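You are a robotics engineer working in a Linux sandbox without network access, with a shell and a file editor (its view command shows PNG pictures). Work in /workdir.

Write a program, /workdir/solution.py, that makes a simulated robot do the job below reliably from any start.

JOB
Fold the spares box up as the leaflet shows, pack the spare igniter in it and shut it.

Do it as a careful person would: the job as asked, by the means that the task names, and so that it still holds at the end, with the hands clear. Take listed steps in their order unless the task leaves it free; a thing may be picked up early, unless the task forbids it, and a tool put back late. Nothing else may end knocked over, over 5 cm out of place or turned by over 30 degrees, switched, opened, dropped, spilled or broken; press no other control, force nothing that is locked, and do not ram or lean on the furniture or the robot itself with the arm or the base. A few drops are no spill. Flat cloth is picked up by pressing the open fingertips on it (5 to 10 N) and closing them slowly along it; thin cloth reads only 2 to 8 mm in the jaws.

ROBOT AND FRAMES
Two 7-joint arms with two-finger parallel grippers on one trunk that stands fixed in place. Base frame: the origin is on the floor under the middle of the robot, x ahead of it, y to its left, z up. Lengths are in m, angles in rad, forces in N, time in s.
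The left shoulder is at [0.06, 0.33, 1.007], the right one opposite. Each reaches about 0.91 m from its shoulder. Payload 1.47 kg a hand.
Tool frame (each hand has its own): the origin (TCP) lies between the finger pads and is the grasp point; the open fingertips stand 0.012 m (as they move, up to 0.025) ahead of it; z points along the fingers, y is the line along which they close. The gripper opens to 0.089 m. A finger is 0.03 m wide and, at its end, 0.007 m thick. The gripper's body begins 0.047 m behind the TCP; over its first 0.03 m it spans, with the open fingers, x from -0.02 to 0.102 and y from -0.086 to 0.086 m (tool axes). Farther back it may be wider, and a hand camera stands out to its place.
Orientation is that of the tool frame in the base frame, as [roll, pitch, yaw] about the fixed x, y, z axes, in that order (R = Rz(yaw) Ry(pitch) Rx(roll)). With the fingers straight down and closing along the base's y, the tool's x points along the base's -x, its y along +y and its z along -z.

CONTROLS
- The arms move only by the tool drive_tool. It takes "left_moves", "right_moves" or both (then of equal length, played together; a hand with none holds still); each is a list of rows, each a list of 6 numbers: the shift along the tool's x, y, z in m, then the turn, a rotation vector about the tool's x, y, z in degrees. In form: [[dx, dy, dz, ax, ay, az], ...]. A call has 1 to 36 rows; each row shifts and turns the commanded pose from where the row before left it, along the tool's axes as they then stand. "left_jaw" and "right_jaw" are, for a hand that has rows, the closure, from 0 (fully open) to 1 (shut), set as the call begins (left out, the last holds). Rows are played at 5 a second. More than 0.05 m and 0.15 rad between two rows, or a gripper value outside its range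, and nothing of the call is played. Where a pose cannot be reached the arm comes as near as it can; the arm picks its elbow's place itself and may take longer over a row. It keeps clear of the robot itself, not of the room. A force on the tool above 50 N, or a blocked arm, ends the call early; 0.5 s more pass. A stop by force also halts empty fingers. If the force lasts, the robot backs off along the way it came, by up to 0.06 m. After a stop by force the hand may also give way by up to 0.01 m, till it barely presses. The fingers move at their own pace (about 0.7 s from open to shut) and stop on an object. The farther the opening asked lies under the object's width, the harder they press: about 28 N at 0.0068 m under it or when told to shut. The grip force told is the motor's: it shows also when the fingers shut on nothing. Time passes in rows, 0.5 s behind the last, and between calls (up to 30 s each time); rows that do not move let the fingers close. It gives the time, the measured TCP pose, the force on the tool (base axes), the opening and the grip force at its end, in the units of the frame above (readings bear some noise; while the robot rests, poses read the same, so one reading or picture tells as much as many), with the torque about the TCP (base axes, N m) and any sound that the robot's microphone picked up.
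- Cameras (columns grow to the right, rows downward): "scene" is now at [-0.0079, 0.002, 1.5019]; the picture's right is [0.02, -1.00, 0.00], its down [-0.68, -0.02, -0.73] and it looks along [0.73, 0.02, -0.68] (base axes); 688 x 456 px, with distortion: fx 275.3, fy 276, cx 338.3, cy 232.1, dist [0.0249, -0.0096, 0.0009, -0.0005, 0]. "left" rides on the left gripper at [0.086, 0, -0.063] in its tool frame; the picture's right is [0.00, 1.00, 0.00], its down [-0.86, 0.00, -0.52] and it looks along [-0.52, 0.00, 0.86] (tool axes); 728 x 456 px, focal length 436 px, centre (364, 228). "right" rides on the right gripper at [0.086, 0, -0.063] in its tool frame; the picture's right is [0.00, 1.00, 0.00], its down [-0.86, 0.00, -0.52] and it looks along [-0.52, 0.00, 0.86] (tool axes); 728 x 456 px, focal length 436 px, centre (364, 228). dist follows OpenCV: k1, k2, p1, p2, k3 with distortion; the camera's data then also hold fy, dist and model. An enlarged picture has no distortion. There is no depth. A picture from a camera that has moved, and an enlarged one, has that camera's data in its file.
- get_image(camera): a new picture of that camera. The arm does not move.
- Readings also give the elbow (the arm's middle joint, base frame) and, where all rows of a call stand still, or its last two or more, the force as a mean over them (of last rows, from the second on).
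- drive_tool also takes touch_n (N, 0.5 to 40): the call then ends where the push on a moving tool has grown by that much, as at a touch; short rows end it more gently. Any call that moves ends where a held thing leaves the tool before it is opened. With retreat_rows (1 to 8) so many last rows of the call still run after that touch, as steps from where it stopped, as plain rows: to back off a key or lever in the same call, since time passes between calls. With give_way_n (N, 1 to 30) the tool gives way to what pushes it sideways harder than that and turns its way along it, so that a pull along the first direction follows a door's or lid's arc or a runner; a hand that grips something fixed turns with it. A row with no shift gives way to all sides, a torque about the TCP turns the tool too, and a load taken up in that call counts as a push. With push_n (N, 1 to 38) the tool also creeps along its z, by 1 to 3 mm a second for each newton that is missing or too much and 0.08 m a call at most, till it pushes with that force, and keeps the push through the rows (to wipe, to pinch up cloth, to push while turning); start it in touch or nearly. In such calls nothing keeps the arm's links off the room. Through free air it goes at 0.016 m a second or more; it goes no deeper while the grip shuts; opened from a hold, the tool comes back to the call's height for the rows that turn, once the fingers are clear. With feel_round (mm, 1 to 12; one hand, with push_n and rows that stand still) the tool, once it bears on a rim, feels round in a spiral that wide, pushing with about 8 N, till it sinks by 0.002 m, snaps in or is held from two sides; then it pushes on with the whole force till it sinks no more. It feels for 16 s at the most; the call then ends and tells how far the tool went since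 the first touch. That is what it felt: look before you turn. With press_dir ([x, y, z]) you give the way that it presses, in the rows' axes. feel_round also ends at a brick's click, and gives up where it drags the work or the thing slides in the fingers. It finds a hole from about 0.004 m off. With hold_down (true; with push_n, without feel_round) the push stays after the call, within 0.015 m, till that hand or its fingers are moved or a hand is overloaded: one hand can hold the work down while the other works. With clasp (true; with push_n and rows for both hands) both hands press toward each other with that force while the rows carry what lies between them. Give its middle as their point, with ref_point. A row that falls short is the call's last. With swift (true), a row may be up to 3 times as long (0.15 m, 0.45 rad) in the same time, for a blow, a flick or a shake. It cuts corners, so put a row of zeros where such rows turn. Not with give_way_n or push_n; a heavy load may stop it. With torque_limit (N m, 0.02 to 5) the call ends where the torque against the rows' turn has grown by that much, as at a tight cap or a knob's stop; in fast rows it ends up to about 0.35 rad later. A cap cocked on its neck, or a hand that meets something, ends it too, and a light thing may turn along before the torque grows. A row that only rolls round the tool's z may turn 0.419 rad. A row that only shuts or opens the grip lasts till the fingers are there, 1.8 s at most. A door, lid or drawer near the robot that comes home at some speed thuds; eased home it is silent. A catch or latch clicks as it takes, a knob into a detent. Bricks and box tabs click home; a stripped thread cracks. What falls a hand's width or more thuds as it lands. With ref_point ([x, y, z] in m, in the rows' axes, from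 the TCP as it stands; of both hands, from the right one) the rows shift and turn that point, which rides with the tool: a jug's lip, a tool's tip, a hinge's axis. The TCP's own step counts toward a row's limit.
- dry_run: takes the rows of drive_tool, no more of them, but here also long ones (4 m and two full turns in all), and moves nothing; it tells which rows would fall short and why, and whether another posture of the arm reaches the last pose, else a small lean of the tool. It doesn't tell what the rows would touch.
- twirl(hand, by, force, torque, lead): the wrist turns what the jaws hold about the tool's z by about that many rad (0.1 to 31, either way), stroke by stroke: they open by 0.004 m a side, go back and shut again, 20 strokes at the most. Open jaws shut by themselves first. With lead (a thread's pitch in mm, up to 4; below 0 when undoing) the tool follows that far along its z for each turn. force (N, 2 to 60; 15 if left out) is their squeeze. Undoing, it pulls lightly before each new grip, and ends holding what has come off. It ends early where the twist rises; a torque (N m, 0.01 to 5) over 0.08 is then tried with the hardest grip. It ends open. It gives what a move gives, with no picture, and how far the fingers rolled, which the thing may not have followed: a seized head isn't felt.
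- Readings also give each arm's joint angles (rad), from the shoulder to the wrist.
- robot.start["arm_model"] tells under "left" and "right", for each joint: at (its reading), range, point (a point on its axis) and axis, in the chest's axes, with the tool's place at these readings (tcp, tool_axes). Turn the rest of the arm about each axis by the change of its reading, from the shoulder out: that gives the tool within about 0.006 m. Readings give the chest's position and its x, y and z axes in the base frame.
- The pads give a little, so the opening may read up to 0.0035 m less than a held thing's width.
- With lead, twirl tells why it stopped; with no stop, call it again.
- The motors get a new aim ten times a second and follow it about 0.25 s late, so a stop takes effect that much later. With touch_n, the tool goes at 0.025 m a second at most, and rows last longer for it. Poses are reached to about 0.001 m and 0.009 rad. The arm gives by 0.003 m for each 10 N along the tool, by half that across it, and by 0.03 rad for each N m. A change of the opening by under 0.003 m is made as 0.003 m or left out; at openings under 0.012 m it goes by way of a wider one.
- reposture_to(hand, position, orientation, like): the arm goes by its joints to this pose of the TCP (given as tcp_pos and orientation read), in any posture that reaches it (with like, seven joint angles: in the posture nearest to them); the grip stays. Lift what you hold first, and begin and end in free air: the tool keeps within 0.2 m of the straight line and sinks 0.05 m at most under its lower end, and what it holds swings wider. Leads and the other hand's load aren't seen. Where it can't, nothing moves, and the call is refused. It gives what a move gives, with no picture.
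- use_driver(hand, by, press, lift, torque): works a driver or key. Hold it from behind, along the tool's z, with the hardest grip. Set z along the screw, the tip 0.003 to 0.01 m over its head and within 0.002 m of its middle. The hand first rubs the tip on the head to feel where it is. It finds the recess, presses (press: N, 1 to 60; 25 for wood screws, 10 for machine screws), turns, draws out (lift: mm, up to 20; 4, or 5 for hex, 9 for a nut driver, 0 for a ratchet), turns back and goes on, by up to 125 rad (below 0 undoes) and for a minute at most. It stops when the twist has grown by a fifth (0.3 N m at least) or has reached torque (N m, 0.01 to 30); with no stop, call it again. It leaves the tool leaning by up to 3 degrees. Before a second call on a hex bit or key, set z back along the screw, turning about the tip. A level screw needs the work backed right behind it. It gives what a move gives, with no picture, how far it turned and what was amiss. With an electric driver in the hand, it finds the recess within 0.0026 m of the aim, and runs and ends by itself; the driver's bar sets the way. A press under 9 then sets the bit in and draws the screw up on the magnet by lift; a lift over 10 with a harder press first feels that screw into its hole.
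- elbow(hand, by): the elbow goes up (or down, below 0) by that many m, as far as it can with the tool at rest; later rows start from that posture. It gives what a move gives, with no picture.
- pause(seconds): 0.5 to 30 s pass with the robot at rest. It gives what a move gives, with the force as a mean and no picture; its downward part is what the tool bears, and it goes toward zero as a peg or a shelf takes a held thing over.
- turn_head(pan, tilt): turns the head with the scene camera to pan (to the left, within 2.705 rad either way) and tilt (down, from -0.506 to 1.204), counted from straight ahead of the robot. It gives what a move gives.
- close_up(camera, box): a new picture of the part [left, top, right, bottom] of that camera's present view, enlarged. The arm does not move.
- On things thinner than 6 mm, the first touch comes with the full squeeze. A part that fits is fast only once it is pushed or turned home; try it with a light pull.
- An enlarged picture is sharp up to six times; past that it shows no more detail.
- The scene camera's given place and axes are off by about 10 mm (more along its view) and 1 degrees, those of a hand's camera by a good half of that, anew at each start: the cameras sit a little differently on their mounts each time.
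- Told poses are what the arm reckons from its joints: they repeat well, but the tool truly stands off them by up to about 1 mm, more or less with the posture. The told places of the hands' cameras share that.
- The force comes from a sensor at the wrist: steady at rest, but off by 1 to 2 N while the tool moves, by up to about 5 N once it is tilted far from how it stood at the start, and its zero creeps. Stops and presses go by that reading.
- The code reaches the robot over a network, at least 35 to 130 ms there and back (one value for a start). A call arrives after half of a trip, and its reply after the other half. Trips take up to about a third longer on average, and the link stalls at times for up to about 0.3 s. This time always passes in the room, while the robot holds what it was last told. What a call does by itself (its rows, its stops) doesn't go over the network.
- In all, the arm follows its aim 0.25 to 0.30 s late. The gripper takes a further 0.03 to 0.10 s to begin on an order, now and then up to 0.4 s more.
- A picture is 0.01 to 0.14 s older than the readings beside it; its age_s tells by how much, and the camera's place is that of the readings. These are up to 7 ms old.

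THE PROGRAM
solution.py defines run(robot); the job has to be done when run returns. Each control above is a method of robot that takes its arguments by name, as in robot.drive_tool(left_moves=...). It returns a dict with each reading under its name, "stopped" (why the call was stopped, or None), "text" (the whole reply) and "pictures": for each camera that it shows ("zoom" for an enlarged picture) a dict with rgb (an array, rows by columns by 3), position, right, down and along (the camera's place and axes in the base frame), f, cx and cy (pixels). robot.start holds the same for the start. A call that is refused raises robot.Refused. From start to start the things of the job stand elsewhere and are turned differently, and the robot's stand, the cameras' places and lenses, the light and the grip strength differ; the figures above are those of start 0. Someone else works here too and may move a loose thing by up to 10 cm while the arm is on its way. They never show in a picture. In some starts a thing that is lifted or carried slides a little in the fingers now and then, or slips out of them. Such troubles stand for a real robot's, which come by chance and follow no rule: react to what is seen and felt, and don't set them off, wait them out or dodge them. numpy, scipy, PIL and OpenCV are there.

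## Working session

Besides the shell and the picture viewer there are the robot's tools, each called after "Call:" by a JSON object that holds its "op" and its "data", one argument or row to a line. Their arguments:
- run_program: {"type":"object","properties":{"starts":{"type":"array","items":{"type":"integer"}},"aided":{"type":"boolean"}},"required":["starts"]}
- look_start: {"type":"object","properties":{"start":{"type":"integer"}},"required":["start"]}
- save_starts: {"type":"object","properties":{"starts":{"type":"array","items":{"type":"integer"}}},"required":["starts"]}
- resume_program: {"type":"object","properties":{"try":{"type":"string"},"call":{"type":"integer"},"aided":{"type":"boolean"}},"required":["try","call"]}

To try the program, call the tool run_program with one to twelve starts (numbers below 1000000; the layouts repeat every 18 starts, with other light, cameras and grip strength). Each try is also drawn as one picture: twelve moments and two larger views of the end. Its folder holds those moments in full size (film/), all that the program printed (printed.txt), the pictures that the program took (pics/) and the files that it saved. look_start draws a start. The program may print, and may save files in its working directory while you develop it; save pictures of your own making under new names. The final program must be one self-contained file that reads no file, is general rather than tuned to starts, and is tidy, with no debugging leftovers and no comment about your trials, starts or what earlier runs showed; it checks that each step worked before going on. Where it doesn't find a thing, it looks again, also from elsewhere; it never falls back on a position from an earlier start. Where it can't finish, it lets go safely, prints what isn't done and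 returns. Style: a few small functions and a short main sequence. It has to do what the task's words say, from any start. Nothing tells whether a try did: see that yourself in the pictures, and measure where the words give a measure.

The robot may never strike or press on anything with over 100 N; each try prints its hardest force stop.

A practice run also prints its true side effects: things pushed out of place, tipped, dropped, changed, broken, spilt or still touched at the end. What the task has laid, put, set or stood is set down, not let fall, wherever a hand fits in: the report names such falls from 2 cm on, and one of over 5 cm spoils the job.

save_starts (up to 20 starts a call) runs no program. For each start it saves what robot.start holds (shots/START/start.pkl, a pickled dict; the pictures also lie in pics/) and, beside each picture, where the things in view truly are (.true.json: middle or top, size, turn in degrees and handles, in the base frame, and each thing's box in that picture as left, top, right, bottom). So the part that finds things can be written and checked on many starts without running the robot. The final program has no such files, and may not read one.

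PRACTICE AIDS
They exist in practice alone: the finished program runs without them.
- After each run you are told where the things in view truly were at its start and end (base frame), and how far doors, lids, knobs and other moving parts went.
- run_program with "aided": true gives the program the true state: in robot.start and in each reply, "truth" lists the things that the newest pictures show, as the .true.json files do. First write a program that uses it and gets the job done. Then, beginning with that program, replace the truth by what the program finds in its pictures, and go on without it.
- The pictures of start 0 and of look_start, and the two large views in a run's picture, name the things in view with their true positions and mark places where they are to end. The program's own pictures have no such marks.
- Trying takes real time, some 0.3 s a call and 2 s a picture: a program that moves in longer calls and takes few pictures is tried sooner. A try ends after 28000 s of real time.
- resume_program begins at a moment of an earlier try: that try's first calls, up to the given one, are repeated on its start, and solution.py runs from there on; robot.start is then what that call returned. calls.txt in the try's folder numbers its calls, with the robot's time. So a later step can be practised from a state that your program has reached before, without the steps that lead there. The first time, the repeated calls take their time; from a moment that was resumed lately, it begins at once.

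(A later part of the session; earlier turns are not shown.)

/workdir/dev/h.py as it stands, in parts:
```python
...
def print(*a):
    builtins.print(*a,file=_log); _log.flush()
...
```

```bash
cd /workdir && cat dev/e1.py dev/e2.py; ls runs/017_start8 runs/017_start8/pics; cat dev/mk.sh dev/lg.sh dev/mont.py dev/top.py
```

```text
HALF=0.0444
def fing(B,p,lean,n=(1,0,0),half=HALF,tip=0.012):
    n=np.array(n,float); z=n*sin(lean)+[0,0,-cos(lean)]; m=n*cos(lean)+[0,0,sin(lean)]
    return tool(B,np.array(p)+half*m,z,x=[0,-1,0],tip=tip)
def padof(b,B,h):
    T=np.linalg.inv(B)@b.at(h); y=T[:3,1]*np.sign(T[0,1]); return (T[:3,3]+0.012*T[:3,2]-HALF*y)*1000

def mv(T,B,d):
    T=T.copy(); T[:3,3]+=B[:3,:3]@d; return T

def run(robot):
    b=Bot(robot); B=true_box(robot.start); Y=-0.035; print(B)
    def arc(a,r=0.038): a=rad(a); return [-0.0865-r*cos(a)-0.0015*sin(a),Y,0.0015+r*sin(a)-0.0015*cos(a)]
    def cf(p,l=45): return fing(B,p,rad(l),half=-0.006,tip=0.025)
    def st(w):
        F=-B[:3,:3].T@b.force('right'); a=rad(truth(b.last)['left side']['now'])
        print(w,'Ft %.1f Fr %.1f'%(F[0]*sin(a)+F[2]*cos(a),F[0]*cos(a)-F[2]*sin(a)),ang(b.last))
    b.go(right=cf([-0.17,Y,0.05]))
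    b.go(right=cf([-0.17,Y,0.05]),jaw={'right':1}); b.go(right=cf([-0.16,Y,0.010])); b.go(right=cf([-0.135,Y,0.010]))
    def P(a): return cf(arc(a),np.interp(a,[0,80,120],[45,45,30]))
    b.go(right=[P(a) for a in (15,25,35,45,55)],step=0.01); st(55)
    prev=[55]
    def to(a):
        b.go(right=[P(x) for x in np.linspace(prev[0],a,int(abs(a-prev[0])/10)+2)[1:]],step=0.02); prev[0]=a; st(a)
    to(137); to(62)
    to(137)
    for i in range(3): b.last=robot.pause(seconds=10); st('hold 10')
    to(62)
    to(137)
    for i in range(3): b.last=robot.pause(seconds=30); st('hold 30')
    to(62)
    for i in range(5): to(137); to(62)
    b.last=robot.pause(seconds=30); st('free 30')
def run(robot):
    import pickle
    b=Bot(robot); B=true_box(robot.start); out=[]
    b.go(right=up(mv(b.cmd['right'],np.eye(4),[-0.05,-0.25,0]),0.05))
    for k,(X,Y,h,xd) in enumerate([(0,0.05,0.36,(1,0,0)),(0,0.15,0.24,(0,1,0)),(0,-0.06,0.24,(0,1,0)),(0,0.05,0.24,(0,1,0)),(0,0.15,0.24,(0,-1,0)),(0,-0.05,0.24,(0,-1,0))]):
        at=(B@[X,Y,0,1])[:3]; xd=B[:3,:3]@xd
        T=campose(at+[0,0,h]+0.25*h*xd,at,xd)
        try: repost(b,'left',T)
        except robot.Refused as e: print('refused',k); continue
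        b.go(left=T,jaw={'left':0})
        r=robot.get_image(camera='left'); out.append((r['pictures']['left'],b.at('left')))
    pickle.dump((B,out),open('views.pkl','wb'))
runs/017_start8:
calls.txt
film
film.png
log.txt
pics
printed.txt
solution.py
views.pkl

runs/017_start8/pics:
000_left.json
000_left.png
000_right.json
000_right.png
000_scene.json
000_scene.png
005_left.json
005_left.png
008_left.json
008_left.png
012_left.json
012_left.png
015_left.json
015_left.png
019_left.json
019_left.png
022_left.json
022_left.png
#!/bin/bash
cd /workdir; cat dev/lib0.py dev/kin.py dev/h.py $1 > solution.py; python3 -m py_compile solution.py
#!/bin/bash
cd /workdir; d=$(ls -d runs/* | tail -${1:-1}); for x in $d; do echo $x; cat $x/log.txt | sed -e 's/; the commanded pose now lies.*got//' -e 's/the force on the tool changed by as much as was asked/touch/' | grep -v -E "^(left|right)_(torque|elbow|grasp|orient)|chest|head pan"; cat $x/printed.txt | tail -8; done
import sys,glob
from PIL import Image,ImageDraw
# usage: mont.py run pattern [cols] [scale] [first] [last]
d=sorted(glob.glob('/workdir/runs/*'))[-1] if sys.argv[1]=='-' else glob.glob(f'/workdir/runs/{sys.argv[1]}*')[0]
fs=sorted(f for p in sys.argv[2].split(',') for f in glob.glob(f'{d}/{p}') if '/000_' not in f)
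cols=int(sys.argv[3]) if len(sys.argv)>3 else 2
sc=float(sys.argv[4]) if len(sys.argv)>4 else 1
if len(sys.argv)>5: fs=fs[int(sys.argv[5]):int(sys.argv[6]) if len(sys.argv)>6 else None]
ims=[Image.open(f).convert('RGB') for f in fs]
w=int(max(i.size[0] for i in ims)*sc);h=int(max(i.size[1] for i in ims)*sc)
o=Image.new('RGB',(w*cols,h*((len(ims)+cols-1)//cols)))
for k,(i,f) in enumerate(zip(ims,fs)):
    i=i.resize((int(i.size[0]*sc),int(i.size[1]*sc)),Image.LANCZOS); ImageDraw.Draw(i).text((3,3),f.split('/')[-1],fill=(255,255,0))
    o.paste(i,((k%cols)*w,(k//cols)*h))
o.save('/workdir/pics/t.png'); print(len(fs),o.size)
import pickle,numpy as np,cv2
def rect(p,x0,x1,y0,y1,s,z=0.74):
    xs=np.arange(x1,x0,-s); ys=np.arange(y1,y0,-s); X,Y=np.meshgrid(xs,ys,indexing='ij')
    d=np.stack([X,Y,np.full_like(X,z)],-1)-p['position']; w=d@np.array(p['along']); a=d@np.array(p['right'])/w; b=d@np.array(p['down'])/w
    k=p.get('dist',[0]*5); r=a*a+b*b; f=1+k[0]*r+k[1]*r*r+k[4]*r**3
    u=a*f+2*k[2]*a*b+k[3]*(r+2*a*a); v=b*f+k[2]*(r+2*b*b)+2*k[3]*a*b
    return cv2.remap(p['rgb'],(p['cx']+p['f']*u).astype('f4'),(p['cy']+p.get('fy',p['f'])*v).astype('f4'),cv2.INTER_LINEAR)
if __name__=='__main__':
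    ims=[]
    for s in range(18):
        p=pickle.load(open(f'shots/{s}/start.pkl','rb'))['pictures']['scene']
        im=rect(p,0.2,1.0,-0.6,0.7,0.004).copy()
        for x in np.arange(0.2,1.0,0.1): cv2.line(im,(0,int((1-x)/0.004)),(400,int((1-x)/0.004)),(255,255,0) if abs(x-0.5)<0.01 else (90,90,90),1)
        cv2.line(im,(175,0),(175,300),(255,255,0),1); cv2.putText(im,str(s),(3,15),0,0.5,(255,0,0),2); ims.append(im)
    print({k:v for k,v in p.items() if k!='rgb'})
    ims+= [ims[0]*0]*2
    cv2.imwrite('pics/t.png',np.vstack([np.hstack(ims[i:i+4]) for i in range(0,20,4)])[...,::-1])
```

```bash
cd /workdir && python3 dev/mont.py - 'pics/*.png' 2 1.0
```

```text
6 (1456, 1368)
```

View /workdir/pics/t.png

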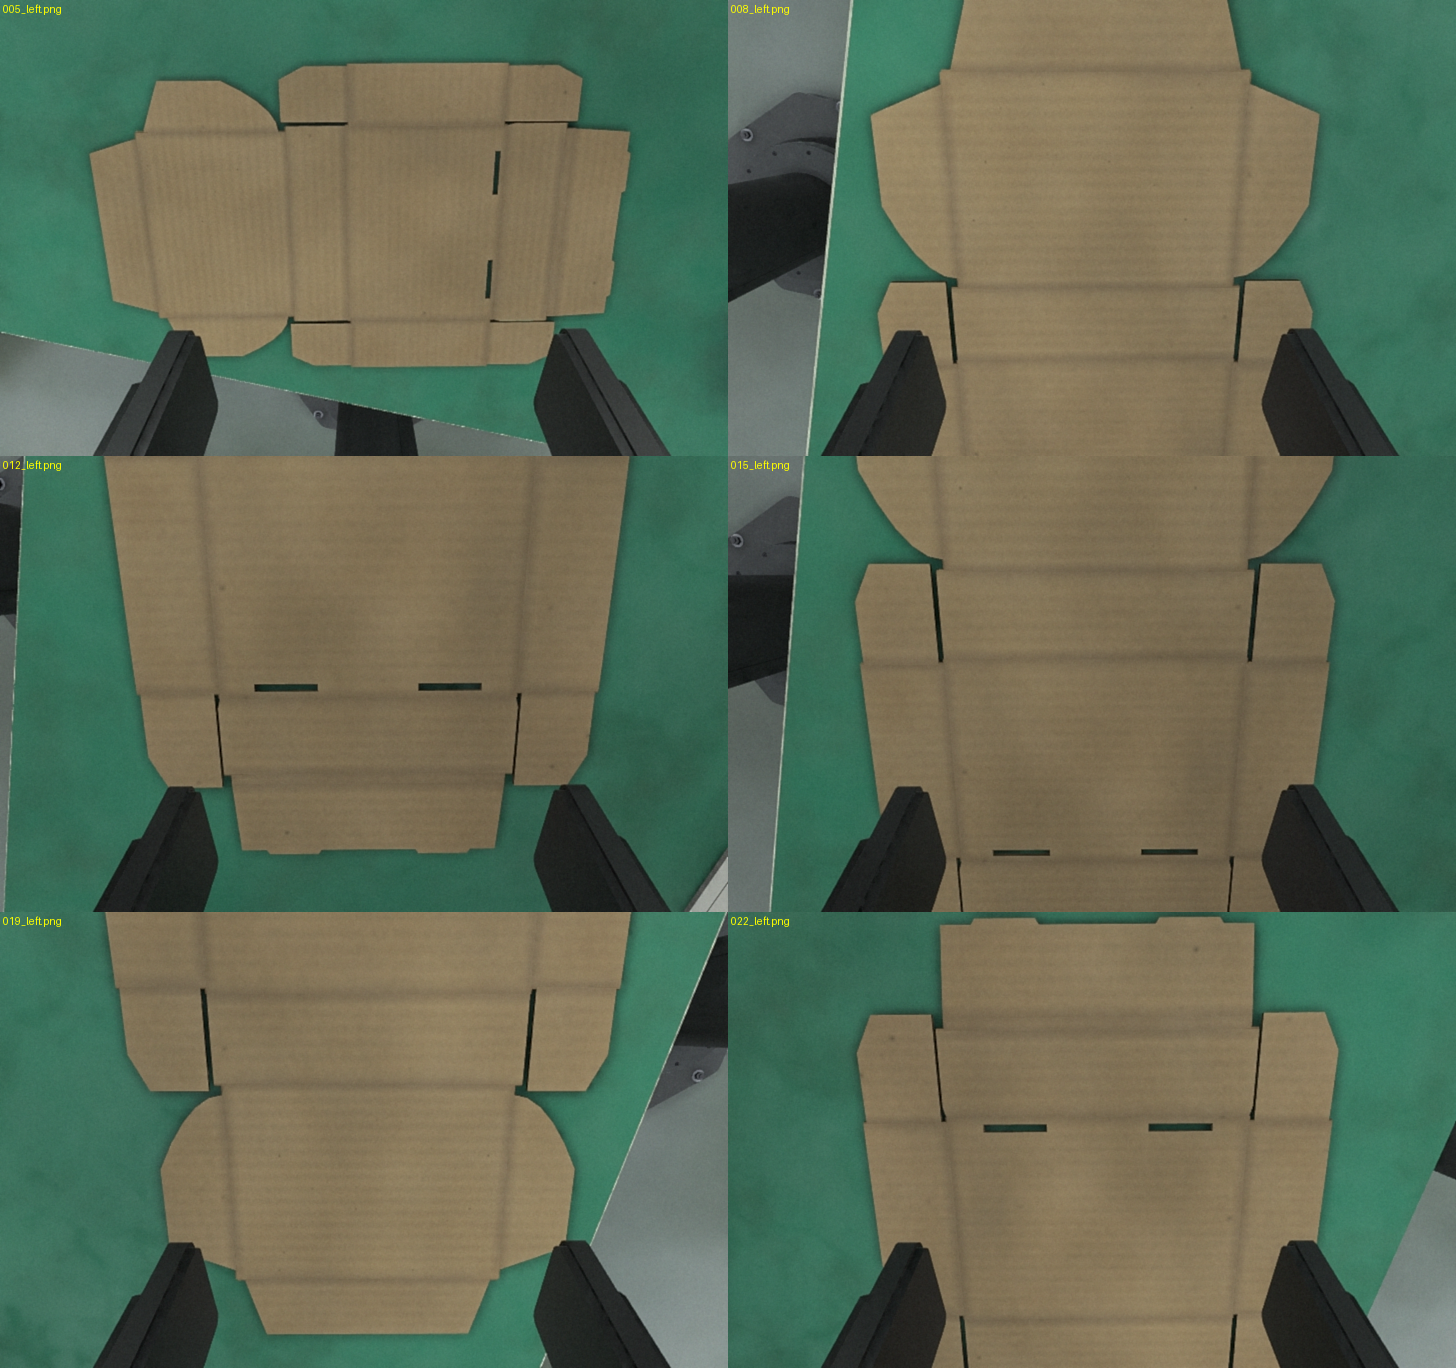

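View /workdir/start0/pics/000_scene.png

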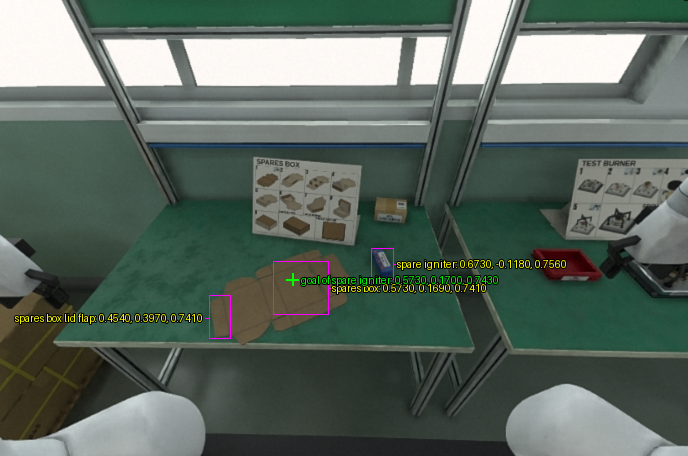

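```bash
cd /workdir && cat > dev/t2.py <<'EOF'
import pickle,numpy as np,cv2
B,views=pickle.load(open('runs/017_start8/views.pkl','rb'))
print(B)
print({k:v for k,v in views[0][0].items() if k!='rgb'})
s=0.0004
Xs=np.arange(-0.15,0.15,s); Ys=np.arange(0.29,-0.19,-s)
X,Y=np.meshgrid(Xs,Ys)
P=np.stack([X,Y,np.full_like(X,0.003),np.ones_like(X)],-1)@B.T
ims=[]
for p,T in [views[i] for i in (1,5)]:
    d=P[...,:3]-p['position']; w=d@np.array(p['along'])
    u=p['cx']+p['f']*(d@np.array(p['right']))/w; v=p['cy']+p['f']*(d@np.array(p['down']))/w
    im=cv2.remap(p['rgb'],u.astype('f4'),v.astype('f4'),cv2.INTER_CUBIC)
    for x in np.arange(-0.14,0.15,0.02):
        cv2.putText(im,'%d'%round(x*1000),(int((x+0.15)/s)-10,12),0,0.35,(255,255,0),1)
        for y in np.arange(-0.18,0.29,0.02):
            cv2.circle(im,(int(round((x+0.15)/s)),int(round((0.29-y)/s))),1,(255,255,0),-1)
    for y in np.arange(-0.18,0.29,0.02): cv2.putText(im,'%d'%round(y*1000),(0,int((0.29-y)/s)),0,0.35,(255,255,0),1)
    ims.append(im)
cv2.imwrite('pics/t.png',np.hstack(ims)[...,::-1])
EOF
python3 dev/t2.py; python3 - <<'EOF'
import json
d=json.load(open('/workdir/shots/8/pics/000_scene.true.json')) if __import__('os').path.exists('/workdir/shots/8/pics/000_scene.true.json') else None
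import glob; print(glob.glob('/workdir/shots/8/*'),glob.glob('/workdir/shots/8/*/*'))
if d:
    for t in (d if isinstance(d,list) else d.get('things',d)): print(t)
EOF
```

```text
[[ 0.97090652 -0.23945882  0.          0.56089074]
 [ 0.23945882  0.97090652  0.          0.10948933]
 [ 0.          0.          1.          0.74      ]
 [ 0.          0.          0.          1.        ]]
{'position': array([0.6364, 0.1787, 1.0998]), 'right': array([ 0.2357, -0.9719,  0.0023]), 'down': array([-0.9419, -0.2279,  0.2468]), 'along': array([-0.2393, -0.0604, -0.9691]), 'f': 435.5, 'cx': 364.0, 'cy': 228.0, 'age_s': 0.018}
['/workdir/shots/8/start.pkl', '/workdir/shots/8/pics'] ['/workdir/shots/8/pics/000_scene.png', '/workdir/shots/8/pics/000_left.json', '/workdir/shots/8/pics/000_left.png', '/workdir/shots/8/pics/000_scene.json', '/workdir/shots/8/pics/000_scene.true.json', '/workdir/shots/8/pics/000_right.true.json', '/workdir/shots/8/pics/000_right.png', '/workdir/shots/8/pics/000_left.true.json', '/workdir/shots/8/pics/000_right.json']
{'name': 'spares box', 'centre': [0.561, 0.11, 0.741], 'size': [0.173, 0.133, 0.003], 'yaw': 14.0, 'tilt': 0, 'foot_top_z': [0.74, 0.743], 'box': [240, 196, 298, 252]}
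{'name': 'spare igniter', 'centre': [0.523, -0.232, 0.756], 'size': [0.132, 0.044, 0.033], 'yaw': -156.0, 'tilt': 0, 'foot_top_z': [0.74, 0.773], 'box': [364, 197, 396, 231]}
{'name': 'spares box inside', 'top': [0.56, 0.111, 0.743], 'size': [0.146, 0.096], 'yaw': 14.0}
{'name': 'spares box back wall', 'centre': [0.539, 0.198, 0.741], 'moves': 'turns', 'axis': [0.97, 0.24, 0.0], 'pivot': [0.545, 0.174, 0.741], 'now': -0.0, 'shut_open': [90.0, 0.0], 'box': [224, 209, 254, 258]}
{'name': 'spares box left back ear', 'centre': [0.432, 0.171, 0.741], 'handles': [[0.436, 0.193, 0.741]], 'moves': 'turns', 'axis': [0.97, 0.24, 0.0], 'pivot': [0.438, 0.145, 0.741], 'now': 0.0, 'shut_open': [90.0, 0.0], 'box': [235, 253, 258, 269]}
{'name': 'spares box lid', 'centre': [0.519, 0.281, 0.741], 'moves': 'turns', 'axis': [0.97, 0.24, 0.0], 'pivot': [0.533, 0.221, 0.741], 'now': -0.0, 'shut_open': [90.0, 0.0], 'box': [183, 215, 236, 273]}
{'name': 'spares box left lid wing', 'centre': [0.421, 0.26, 0.741], 'handles': [[0.405, 0.267, 0.741]], 'moves': 'turns', 'axis': [-0.24, 0.97, 0.0], 'pivot': [0.439, 0.261, 0.741], 'now': 0.0, 'shut_open': [90.0, 0.0], 'box': [194, 258, 235, 282]}
{'name': 'spares box left side', 'centre': [0.453, 0.083, 0.741], 'moves': 'turns', 'axis': [-0.24, 0.97, 0.0], 'pivot': [0.477, 0.089, 0.741], 'now': 0.0, 'shut_open': [90.0, 0.0], 'box': [254, 236, 302, 265]}
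{'name': 'spares box lid flap', 'centre': [0.499, 0.36, 0.741], 'handles': [[0.496, 0.372, 0.741]], 'moves': 'turns', 'axis': [0.97, 0.24, 0.0], 'pivot': [0.504, 0.34, 0.741], 'now': 0.0, 'shut_open': [90.0, 0.0], 'box': [170, 230, 191, 273]}
{'name': 'spares box right back ear', 'centre': [0.646, 0.224, 0.741], 'handles': [[0.637, 0.243, 0.741]], 'moves': 'turns', 'axis': [0.97, 0.24, 0.0], 'pivot': [0.654, 0.198, 0.741], 'now': 0.0, 'shut_open': [90.0, 0.0], 'box': [221, 199, 240, 213]}
{'name': 'spares box right lid wing', 'centre': [0.615, 0.308, 0.741], 'handles': [[0.626, 0.322, 0.741]], 'moves': 'turns', 'axis': [0.24, -0.97, 0.0], 'pivot': [0.598, 0.301, 0.741], 'now': 0.0, 'shut_open': [90.0, 0.0], 'box': [186, 211, 222, 227]}
{'name': 'spares box right side', 'centre': [0.668, 0.136, 0.741], 'moves': 'turns', 'axis': [0.24, -0.97, 0.0], 'pivot': [0.645, 0.13, 0.741], 'now': 0.0, 'shut_open': [90.0, 0.0], 'box': [237, 186, 279, 208]}
{'name': 'spares box front wall', 'centre': [0.582, 0.022, 0.741], 'moves': 'turns', 'axis': [-0.97, -0.24, 0.0], 'pivot': [0.577, 0.045, 0.741], 'now': -0.0, 'shut_open': [90.0, 0.0], 'box': [280, 191, 313, 236]}
{'name': 'spares box left front ear', 'centre': [0.475, -0.006, 0.741], 'handles': [[0.49, -0.026, 0.741]], 'moves': 'turns', 'axis': [-0.97, -0.24, 0.0], 'pivot': [0.468, 0.022, 0.741], 'now': -0.0, 'shut_open': [90.0, 0.0], 'box': [297, 230, 320, 248]}
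{'name': 'spares box wall top', 'centre': [0.589, -0.005, 0.741], 'moves': 'turns', 'axis': [-0.97, -0.24, 0.0], 'pivot': [0.588, -0.002, 0.741], 'now': -0.0, 'shut_open': [90.0, 0.0], 'box': [294, 191, 315, 230]}
{'name': 'spares box inner wall', 'centre': [0.595, -0.031, 0.741], 'handles': [[0.599, -0.046, 0.741]], 'moves': 'turns', 'axis': [-0.97, -0.24, 0.0], 'pivot': [0.59, -0.008, 0.741], 'now': 0.0, 'shut_open': [90.0, 0.0], 'box': [296, 188, 328, 229]}
```

View /workdir/pics/t.png

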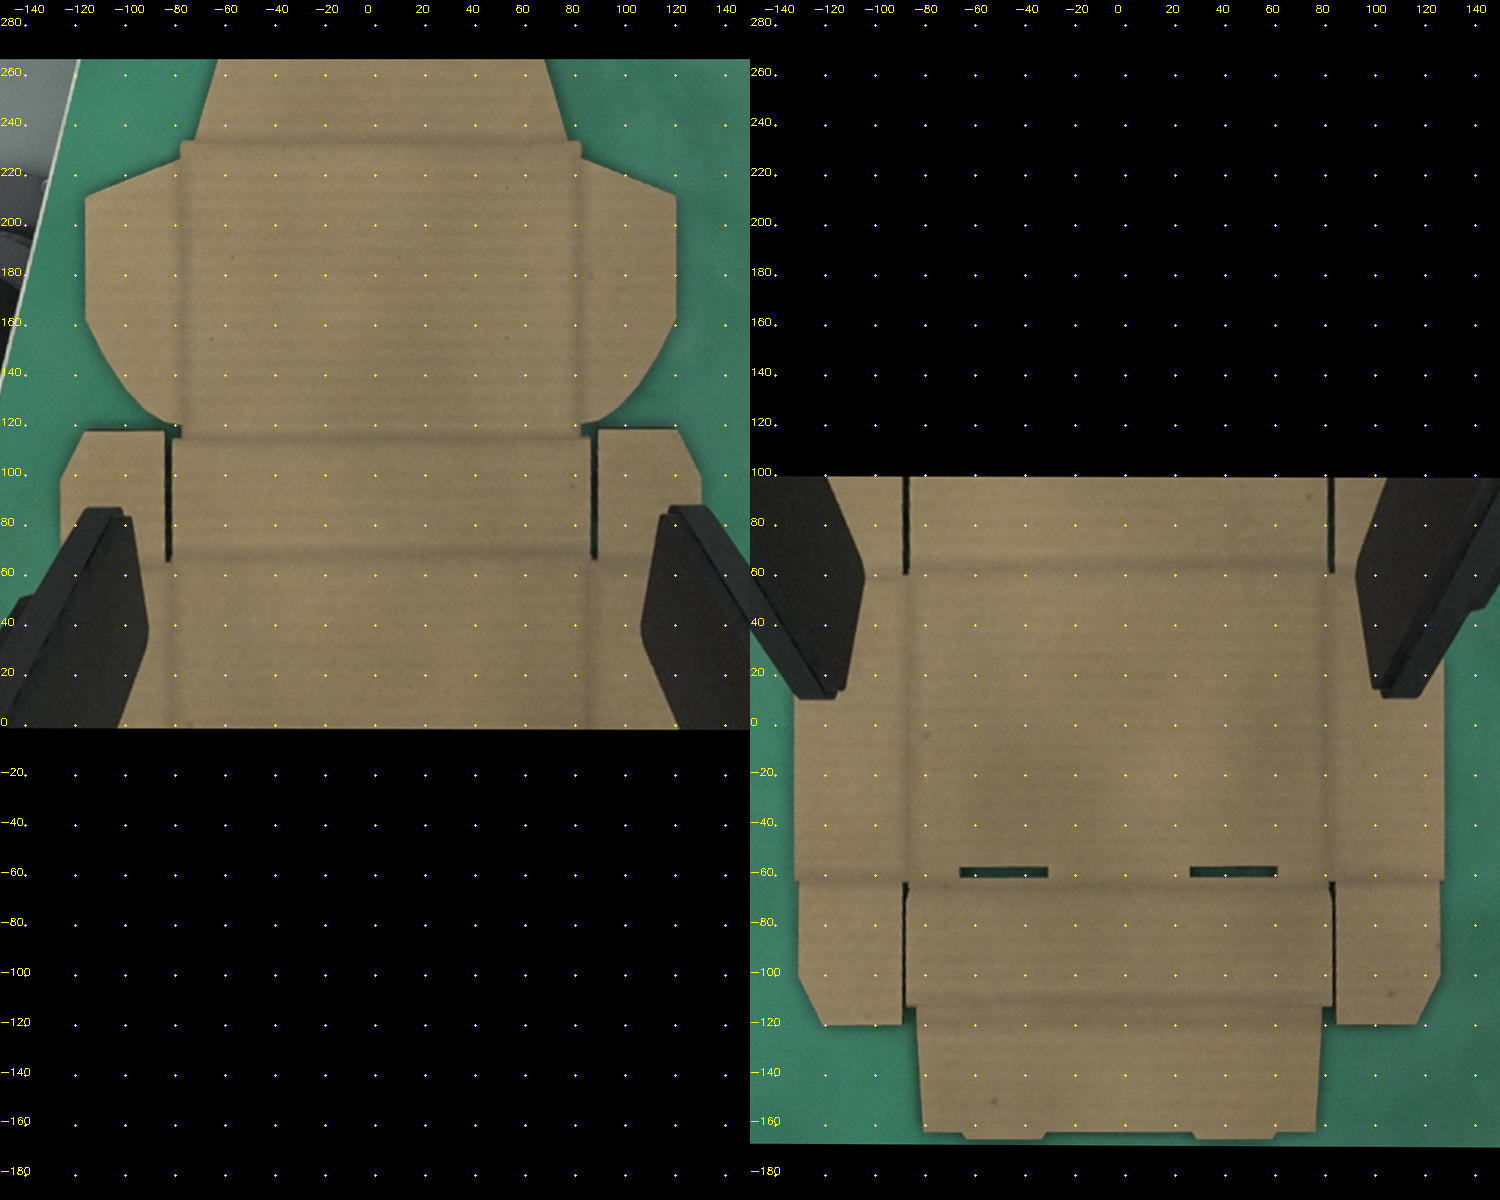

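```bash
cd /workdir
sed -n '/^HALF/,$p' runs/014_start0/solution.py; cat runs/014_start0/log.txt | cut -c1-220 | head -60
```

```text
HALF=0.0444
def fing(B,p,lean,n=(1,0,0),half=HALF,tip=0.012):
    n=np.array(n,float); z=n*sin(lean)+[0,0,-cos(lean)]; m=n*cos(lean)+[0,0,sin(lean)]
    return tool(B,np.array(p)+half*m,z,x=[0,-1,0],tip=tip)
def padof(b,B,h):
    T=np.linalg.inv(B)@b.at(h); y=T[:3,1]*np.sign(T[0,1]); return (T[:3,3]+0.012*T[:3,2]-HALF*y)*1000

def mv(T,B,d):
    T=T.copy(); T[:3,3]+=B[:3,:3]@d; return T
def run(robot):
    b=Bot(robot); B=true_box(robot.start)
    H=tool(B,[0.02,0.01,0.003],[-0.15,0,-1],x=[1,0,0])
    H=tool(B,[0.025,0.02,0.003],[0,-0.15,-1],x=[0,1,0])
    repost(b,'left',up(H,0.15))
    Y=-0.02
    lean=rad(6);P=fing(B,[-0.145,Y,0],lean)
    repost(b,'right',up(P,0.15))
    b.go(left=up(H,0.02),right=up(P,0.02),jaw={'left':1,'right':0}); print(b.err('left'),b.err('right'))
    def st(): print(padof(b,B,'right'),B[:3,:3].T@b.force('right'),tipof(b,B,'left'),B[:3,:3].T@b.force('left'),ang(b.last))
    b.go(right=up(P,-0.01),touch_n=2,step=0.002); st()
    z0=padof(b,B,'right')[2]/1000
    press(b,'left',25,-2*B[:3,0],0.2); st()
    b.go(right=fing(B,[-0.135,Y,z0-0.0005],lean),step=0.003); st()
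    for i in range(8):
        b.go(right=mv(b.cmd['right'],B,[0.002,0,-0.0001])); st()
        if b.force('right')@B[:3,0]<-10: break
    C=b.cmd['right']; r=0.048
    for a in range(5,41,5):
        a=rad(a); e=min(a/rad(15),1)*0.003
        b.go(right=mv(C,B,[r*(1-cos(a))+e,0,r*sin(a)+0.002]),step=0.002); st()
    robot.get_image(camera='right')
    b.go(right=mv(b.cmd['right'],B,[-0.03,0,-0.012]),step=0.005); print('released',ang(b.last))
    b.last=robot.pause(seconds=5); print('5 s',ang(b.last))
    def arc(a,r=0.036): a=rad(a); return [-0.0855-r*cos(a)-0.0015*sin(a),Y,0.0015+r*sin(a)-0.0015*cos(a)]
    def cf(p): return fing(B,p,rad(40),half=-0.006,tip=0.025)
    b.go(right=cf([-0.17,Y,0.05]))
    b.go(right=cf([-0.17,Y,0.05]),jaw={'right':1}); b.go(right=cf([-0.16,Y,0.010])); b.go(right=cf([-0.135,Y,0.010])); st()
    for top in (60,90,105,120,135,150):
        b.go(right=[cf(arc(a)) for a in list(range(20,top-9,10))+[top]],step=0.01); print(top,B[:3,:3].T@b.force('right'),ang(b.last))
        b.go(right=[cf(arc(a)) for a in list(range(top,20,-15))+[20]],step=0.01); print('released',top,ang(b.last))
        b.last=robot.pause(seconds=5); print('5 s',ang(b.last))
    b.last=robot.pause(seconds=30); print('35 s',ang(b.last))
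    robot.get_image(camera='right')
    robot.get_image(camera='left')
repost left [ 0.57  0.23 -0.39  1.94  0.26  0.91  2.08] [0.56, 0.229, -0.386, 1.948, 0.257, 0.902, 2.086] ('d', array([-0.29,  1.66, -0.12]), 'r', array([ 0.09, -0.18, -0.  ]), 'F', array([-0.2,  0.2, -0.1]))
repost right [ 0.99  0.46 -0.23  1.63  0.09  0.95  1.83] [0.984, 0.466, -0.225, 1.63, 0.084, 0.96, 1.834] ('d', array([-0.22,  0.21,  0.02]), 'r', array([-0.18,  0.11, -0.06]), 'F', array([ 0. , -0.3,  0.3]))
('d', array([-0.09,  0.06,  0.98]), 'r', array([0.16, 0.18, 0.24]), 'F', array([-0.5,  0.1, -0.1])) ('d', array([0.28, 0.91, 1.72]), 'r', array([-0.08,  0.16, -0.06]), 'F', array([-0.2,  0.1,  0. ]))
STOP stopped in row 12 (right hand): the force on the tool changed by as much as was asked; the commanded pose now lies on the row's line, as far along as the tool got
[-144.34  -19.42    0.96] [-0.36 -0.04  0.6 ] [25.06 20.23 23.96] [-0.49  0.37  0.  ]  | [0.573, 0.169, 0.741] 28.0 0
STOP stopped in row 7 (left hand): the force on the tool changed by as much as was asked; the commanded pose now lies on the row's line, as far along as the tool got
press [-6.3  1.5 16.6] [1.43 0.05 9.44]
press [-4.7  0.5 21.4] [ 3.76 -0.13 12.7 ]
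press [-1.5  0.4 21.1] [ 5.5   0.1  14.24]
press [-1.6  1.8 24. ] [ 6.48  0.16 15.7 ]
[-144.61  -19.28    1.26] [-0.18  0.09  0.1 ] [25.71 19.66  3.88] [-0.59  2.33 24.  ]  | [0.575, 0.169, 0.741] 28.0 0
[-135.94  -19.95    1.06] [-0.09 -0.18  2.5 ] [25.71 19.66  3.88] [-0.68  2.16 24.1 ]  | [0.575, 0.169, 0.741] 28.0 0
[-134.96  -19.38    0.82] [-2.2  -0.32  3.9 ] [25.71 19.66  3.88] [-0.77  2.43 24.2 ]  | [0.575, 0.168, 0.741] 28.0 0
[-132.99  -19.28    0.72] [-2.46  0.26  4.2 ] [25.71 19.66  3.88] [-0.64  2.25 24.  ]  | [0.575, 0.168, 0.741] 28.0 0
[-132.66  -19.24    0.73] [-6.14 -0.53  5.5 ] [25.71 19.66  3.88] [-0.46  2.15 23.8 ]  | [0.575, 0.168, 0.741] 28.0 0
[-132.61  -19.28    0.65] [-9.31 -0.13  5.8 ] [25.71 19.66  3.88] [-0.37  2.11 23.8 ]  | [0.575, 0.168, 0.741] 28.0 0
[-132.43  -19.33    0.74] [-13.07  -0.88   8.2 ] [25.84 19.7   3.88] [ 0.3  2.1 23.1]  | [0.575, 0.169, 0.741] 28.0 0
[-130.95  -20.19    1.03] [-10.03  -0.88   0.1 ] [27.24 19.86  3.39] [ 1.32  1.68 23.  ]  | [0.576, 0.169, 0.741] 28.0 0
[-129.52  -20.58    4.83] [-10.81  -1.72  -0.3 ] [27.78 19.72  3.69] [ 2.57  1.48 22.3 ] LS=5 | [0.577, 0.169, 0.741] 28.0 0
[-127.65  -21.14    8.63] [-10.94  -1.76  -0.5 ] [28.97 19.7   3.59] [ 3.73  1.11 21.9 ] LS=9 | [0.578, 0.17, 0.741] 28.0 0
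[-126.52  -21.1    12.32] [-11.65  -1.39  -0.6 ] [29.1  19.74  3.59] [ 4.    0.97 21.4 ] LS=14 | [0.578, 0.17, 0.741] 28.0 0
[-125.02  -21.39   16.93] [-11.38  -1.53   0.1 ] [29.24 19.79  3.59] [ 4.4   0.87 21.2 ] LS=20 | [0.579, 0.17, 0.741] 28.0 0
[-122.62  -21.52   22.18] [-11.57  -1.88   1.6 ] [29.42 19.78  3.6 ] [ 4.62  0.87 21.2 ] LS=26 | [0.579, 0.17, 0.741] 28.0 0
[-119.6   -21.04   26.76] [-12.33  -2.27   3.7 ] [29.51 19.73  3.6 ] [ 4.71  0.82 21.1 ] LS=33 | [0.579, 0.17, 0.741] 28.0 0
[-115.84  -21.05   31.93] [-10.63  -2.25   4.4 ] [29.56 19.82  3.6 ] [ 4.67  0.96 21.1 ] LS=41 | [0.579, 0.17, 0.741] 28.0 0
released LS=16 | [0.579, 0.17, 0.741] 28.0 0
5 s LS=16 | [0.579, 0.17, 0.741] 28.0 0
[-181.07  -20.35  -13.19] [-0.52  0.95  1.1 ] [29.24 19.79  3.59] [ 4.18  1.1  21.2 ] LS=16 | [0.579, 0.17, 0.741] 28.0 0
60 [-7.82  0.79  3.5 ] LS=51 | [0.579, 0.17, 0.741] 28.0 0
released 60 LS=23 | [0.579, 0.17, 0.741] 29.0 0
5 s LS=22 | [0.579, 0.17, 0.741] 29.0 0
90 [-4.86  1.06  6.  ] LS=81 | [0.579, 0.17, 0.741] 29.0 0
released 90 LS=26 | [0.579, 0.17, 0.741] 29.0 0
5 s LS=26 | [0.579, 0.171, 0.741] 29.0 0
105 [-3.34  1.17  4.9 ] LS=95 | [0.579, 0.171, 0.741] 29.0 0
released 105 LS=30 | [0.579, 0.171, 0.741] 29.0 0
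5 s LS=29 | [0.579, 0.171, 0.741] 29.0 0
120 [-3.34  0.95  3.5 ] LS=109 | [0.579, 0.171, 0.741] 29.0 0
released 120 LS=54 | [0.579, 0.171, 0.741] 29.0 0
5 s LS=54 | [0.579, 0.17, 0.741] 29.0 0
135 [-2.35  1.11  4.  ] LS=126 | [0.579, 0.17, 0.741] 29.0 0
released 135 LS=64 | [0.579, 0.17, 0.741] 29.0 0
5 s LS=64 | [0.579, 0.17, 0.741] 29.0 0
150 [-7.02 -0.07  9.7 ] lbe=-6 lfe=-6 LS=138 | [0.579, 0.17, 0.741] 29.0 0
released 150 lbe=-1 lfe=-1 LS=71 | [0.579, 0.17, 0.741] 29.0 0
5 s lbe=-1 lfe=-1 LS=71 | [0.579, 0.17, 0.741] 29.0 0
35 s lbe=-1 lfe=-1 LS=71 | [0.579, 0.17, 0.741] 29.0 0
```

```bash
cd /workdir && python3 dev/top.py | cut -c1-300; python3 - <<'EOF'
import pickle,json
for s in range(18):
    d=json.load(open(f'/workdir/shots/{s}/pics/000_scene.true.json'))
    t={x['name']:x for x in (d if isinstance(d,list) else d['things'])}
    b=t.get('spares box',{}); i=t.get('spare igniter',{})
    print(s,b.get('centre'),b.get('yaw'),i.get('centre'),i.get('yaw'),i.get('size'),b.get('size'),[k for k in t if 'spare' not in k])
EOF
```

```text
{'position': array([-2.0600e-02, -1.0000e-04,  1.4841e+00]), 'right': array([-5.e-04, -1.e+00,  0.e+00]), 'down': array([-8.135e-01,  4.000e-04, -5.815e-01]), 'along': array([ 5.815e-01, -3.000e-04, -8.135e-01]), 'f': 276.7, 'cx': 338.3, 'cy': 232.1, 'fy': 277.4, 'dist': array([ 0.0249, -0.0096,  0.
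0 [0.573, 0.169, 0.741] 28.0 [0.673, -0.118, 0.756] 15.0 [0.132, 0.044, 0.033] [0.173, 0.133, 0.003] []
1 [0.529, 0.178, 0.741] 47.0 [0.689, -0.119, 0.756] 58.0 [0.132, 0.044, 0.033] [0.173, 0.133, 0.003] []
2 [0.428, -0.006, 0.741] -55.0 [0.444, -0.241, 0.756] -78.0 [0.132, 0.044, 0.033] [0.173, 0.133, 0.003] []
3 [0.478, 0.163, 0.741] -164.0 [0.663, -0.305, 0.756] -169.0 [0.132, 0.044, 0.033] [0.173, 0.133, 0.003] []
4 [0.537, 0.276, 0.741] -21.0 [0.544, -0.068, 0.756] 88.0 [0.132, 0.044, 0.033] [0.173, 0.133, 0.003] []
5 [0.609, 0.18, 0.741] 39.0 [0.657, -0.078, 0.756] 35.0 [0.132, 0.044, 0.033] [0.173, 0.133, 0.003] []
6 [0.509, 0.024, 0.741] -22.0 [0.65, -0.214, 0.756] -124.0 [0.132, 0.044, 0.033] [0.173, 0.133, 0.003] []
7 [0.625, 0.215, 0.741] -1.0 [0.646, -0.096, 0.756] -153.0 [0.132, 0.044, 0.033] [0.173, 0.133, 0.003] ['scrap tray']
8 [0.561, 0.11, 0.741] 14.0 [0.523, -0.232, 0.756] -156.0 [0.132, 0.044, 0.033] [0.173, 0.133, 0.003] []
9 [0.553, -0.073, 0.741] 172.0 [0.783, -0.293, 0.756] -72.0 [0.132, 0.044, 0.033] [0.173, 0.133, 0.003] []
10 [0.597, 0.236, 0.741] -177.0 [0.487, -0.064, 0.756] 72.0 [0.132, 0.044, 0.033] [0.173, 0.133, 0.003] []
11 [0.449, 0.187, 0.741] 171.0 [0.648, -0.221, 0.756] -129.0 [0.132, 0.044, 0.033] [0.173, 0.133, 0.003] ['leaflet']
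12 [0.568, 0.255, 0.741] -15.0 [0.706, -0.016, 0.756] -33.0 [0.132, 0.044, 0.033] [0.173, 0.133, 0.003] ['scrap tray']
13 [0.587, 0.013, 0.741] 34.0 [0.67, -0.255, 0.756] 36.0 [0.132, 0.044, 0.033] [0.173, 0.133, 0.003] []
14 [0.648, 0.087, 0.741] -12.0 [0.554, -0.134, 0.756] 6.0 [0.132, 0.044, 0.033] [0.173, 0.133, 0.003] ['supply pack']
15 [0.394, 0.003, 0.741] -40.0 [0.506, -0.19, 0.756] -64.0 [0.132, 0.044, 0.033] [0.173, 0.133, 0.003] ['supply pack']
16 [0.541, 0.136, 0.741] 160.0 [0.653, -0.193, 0.756] 31.0 [0.132, 0.044, 0.033] [0.173, 0.133, 0.003] []
17 [0.492, 0.19, 0.741] -14.0 [0.579, -0.12, 0.756] 29.0 [0.132, 0.044, 0.033] [0.173, 0.133, 0.003] []
```

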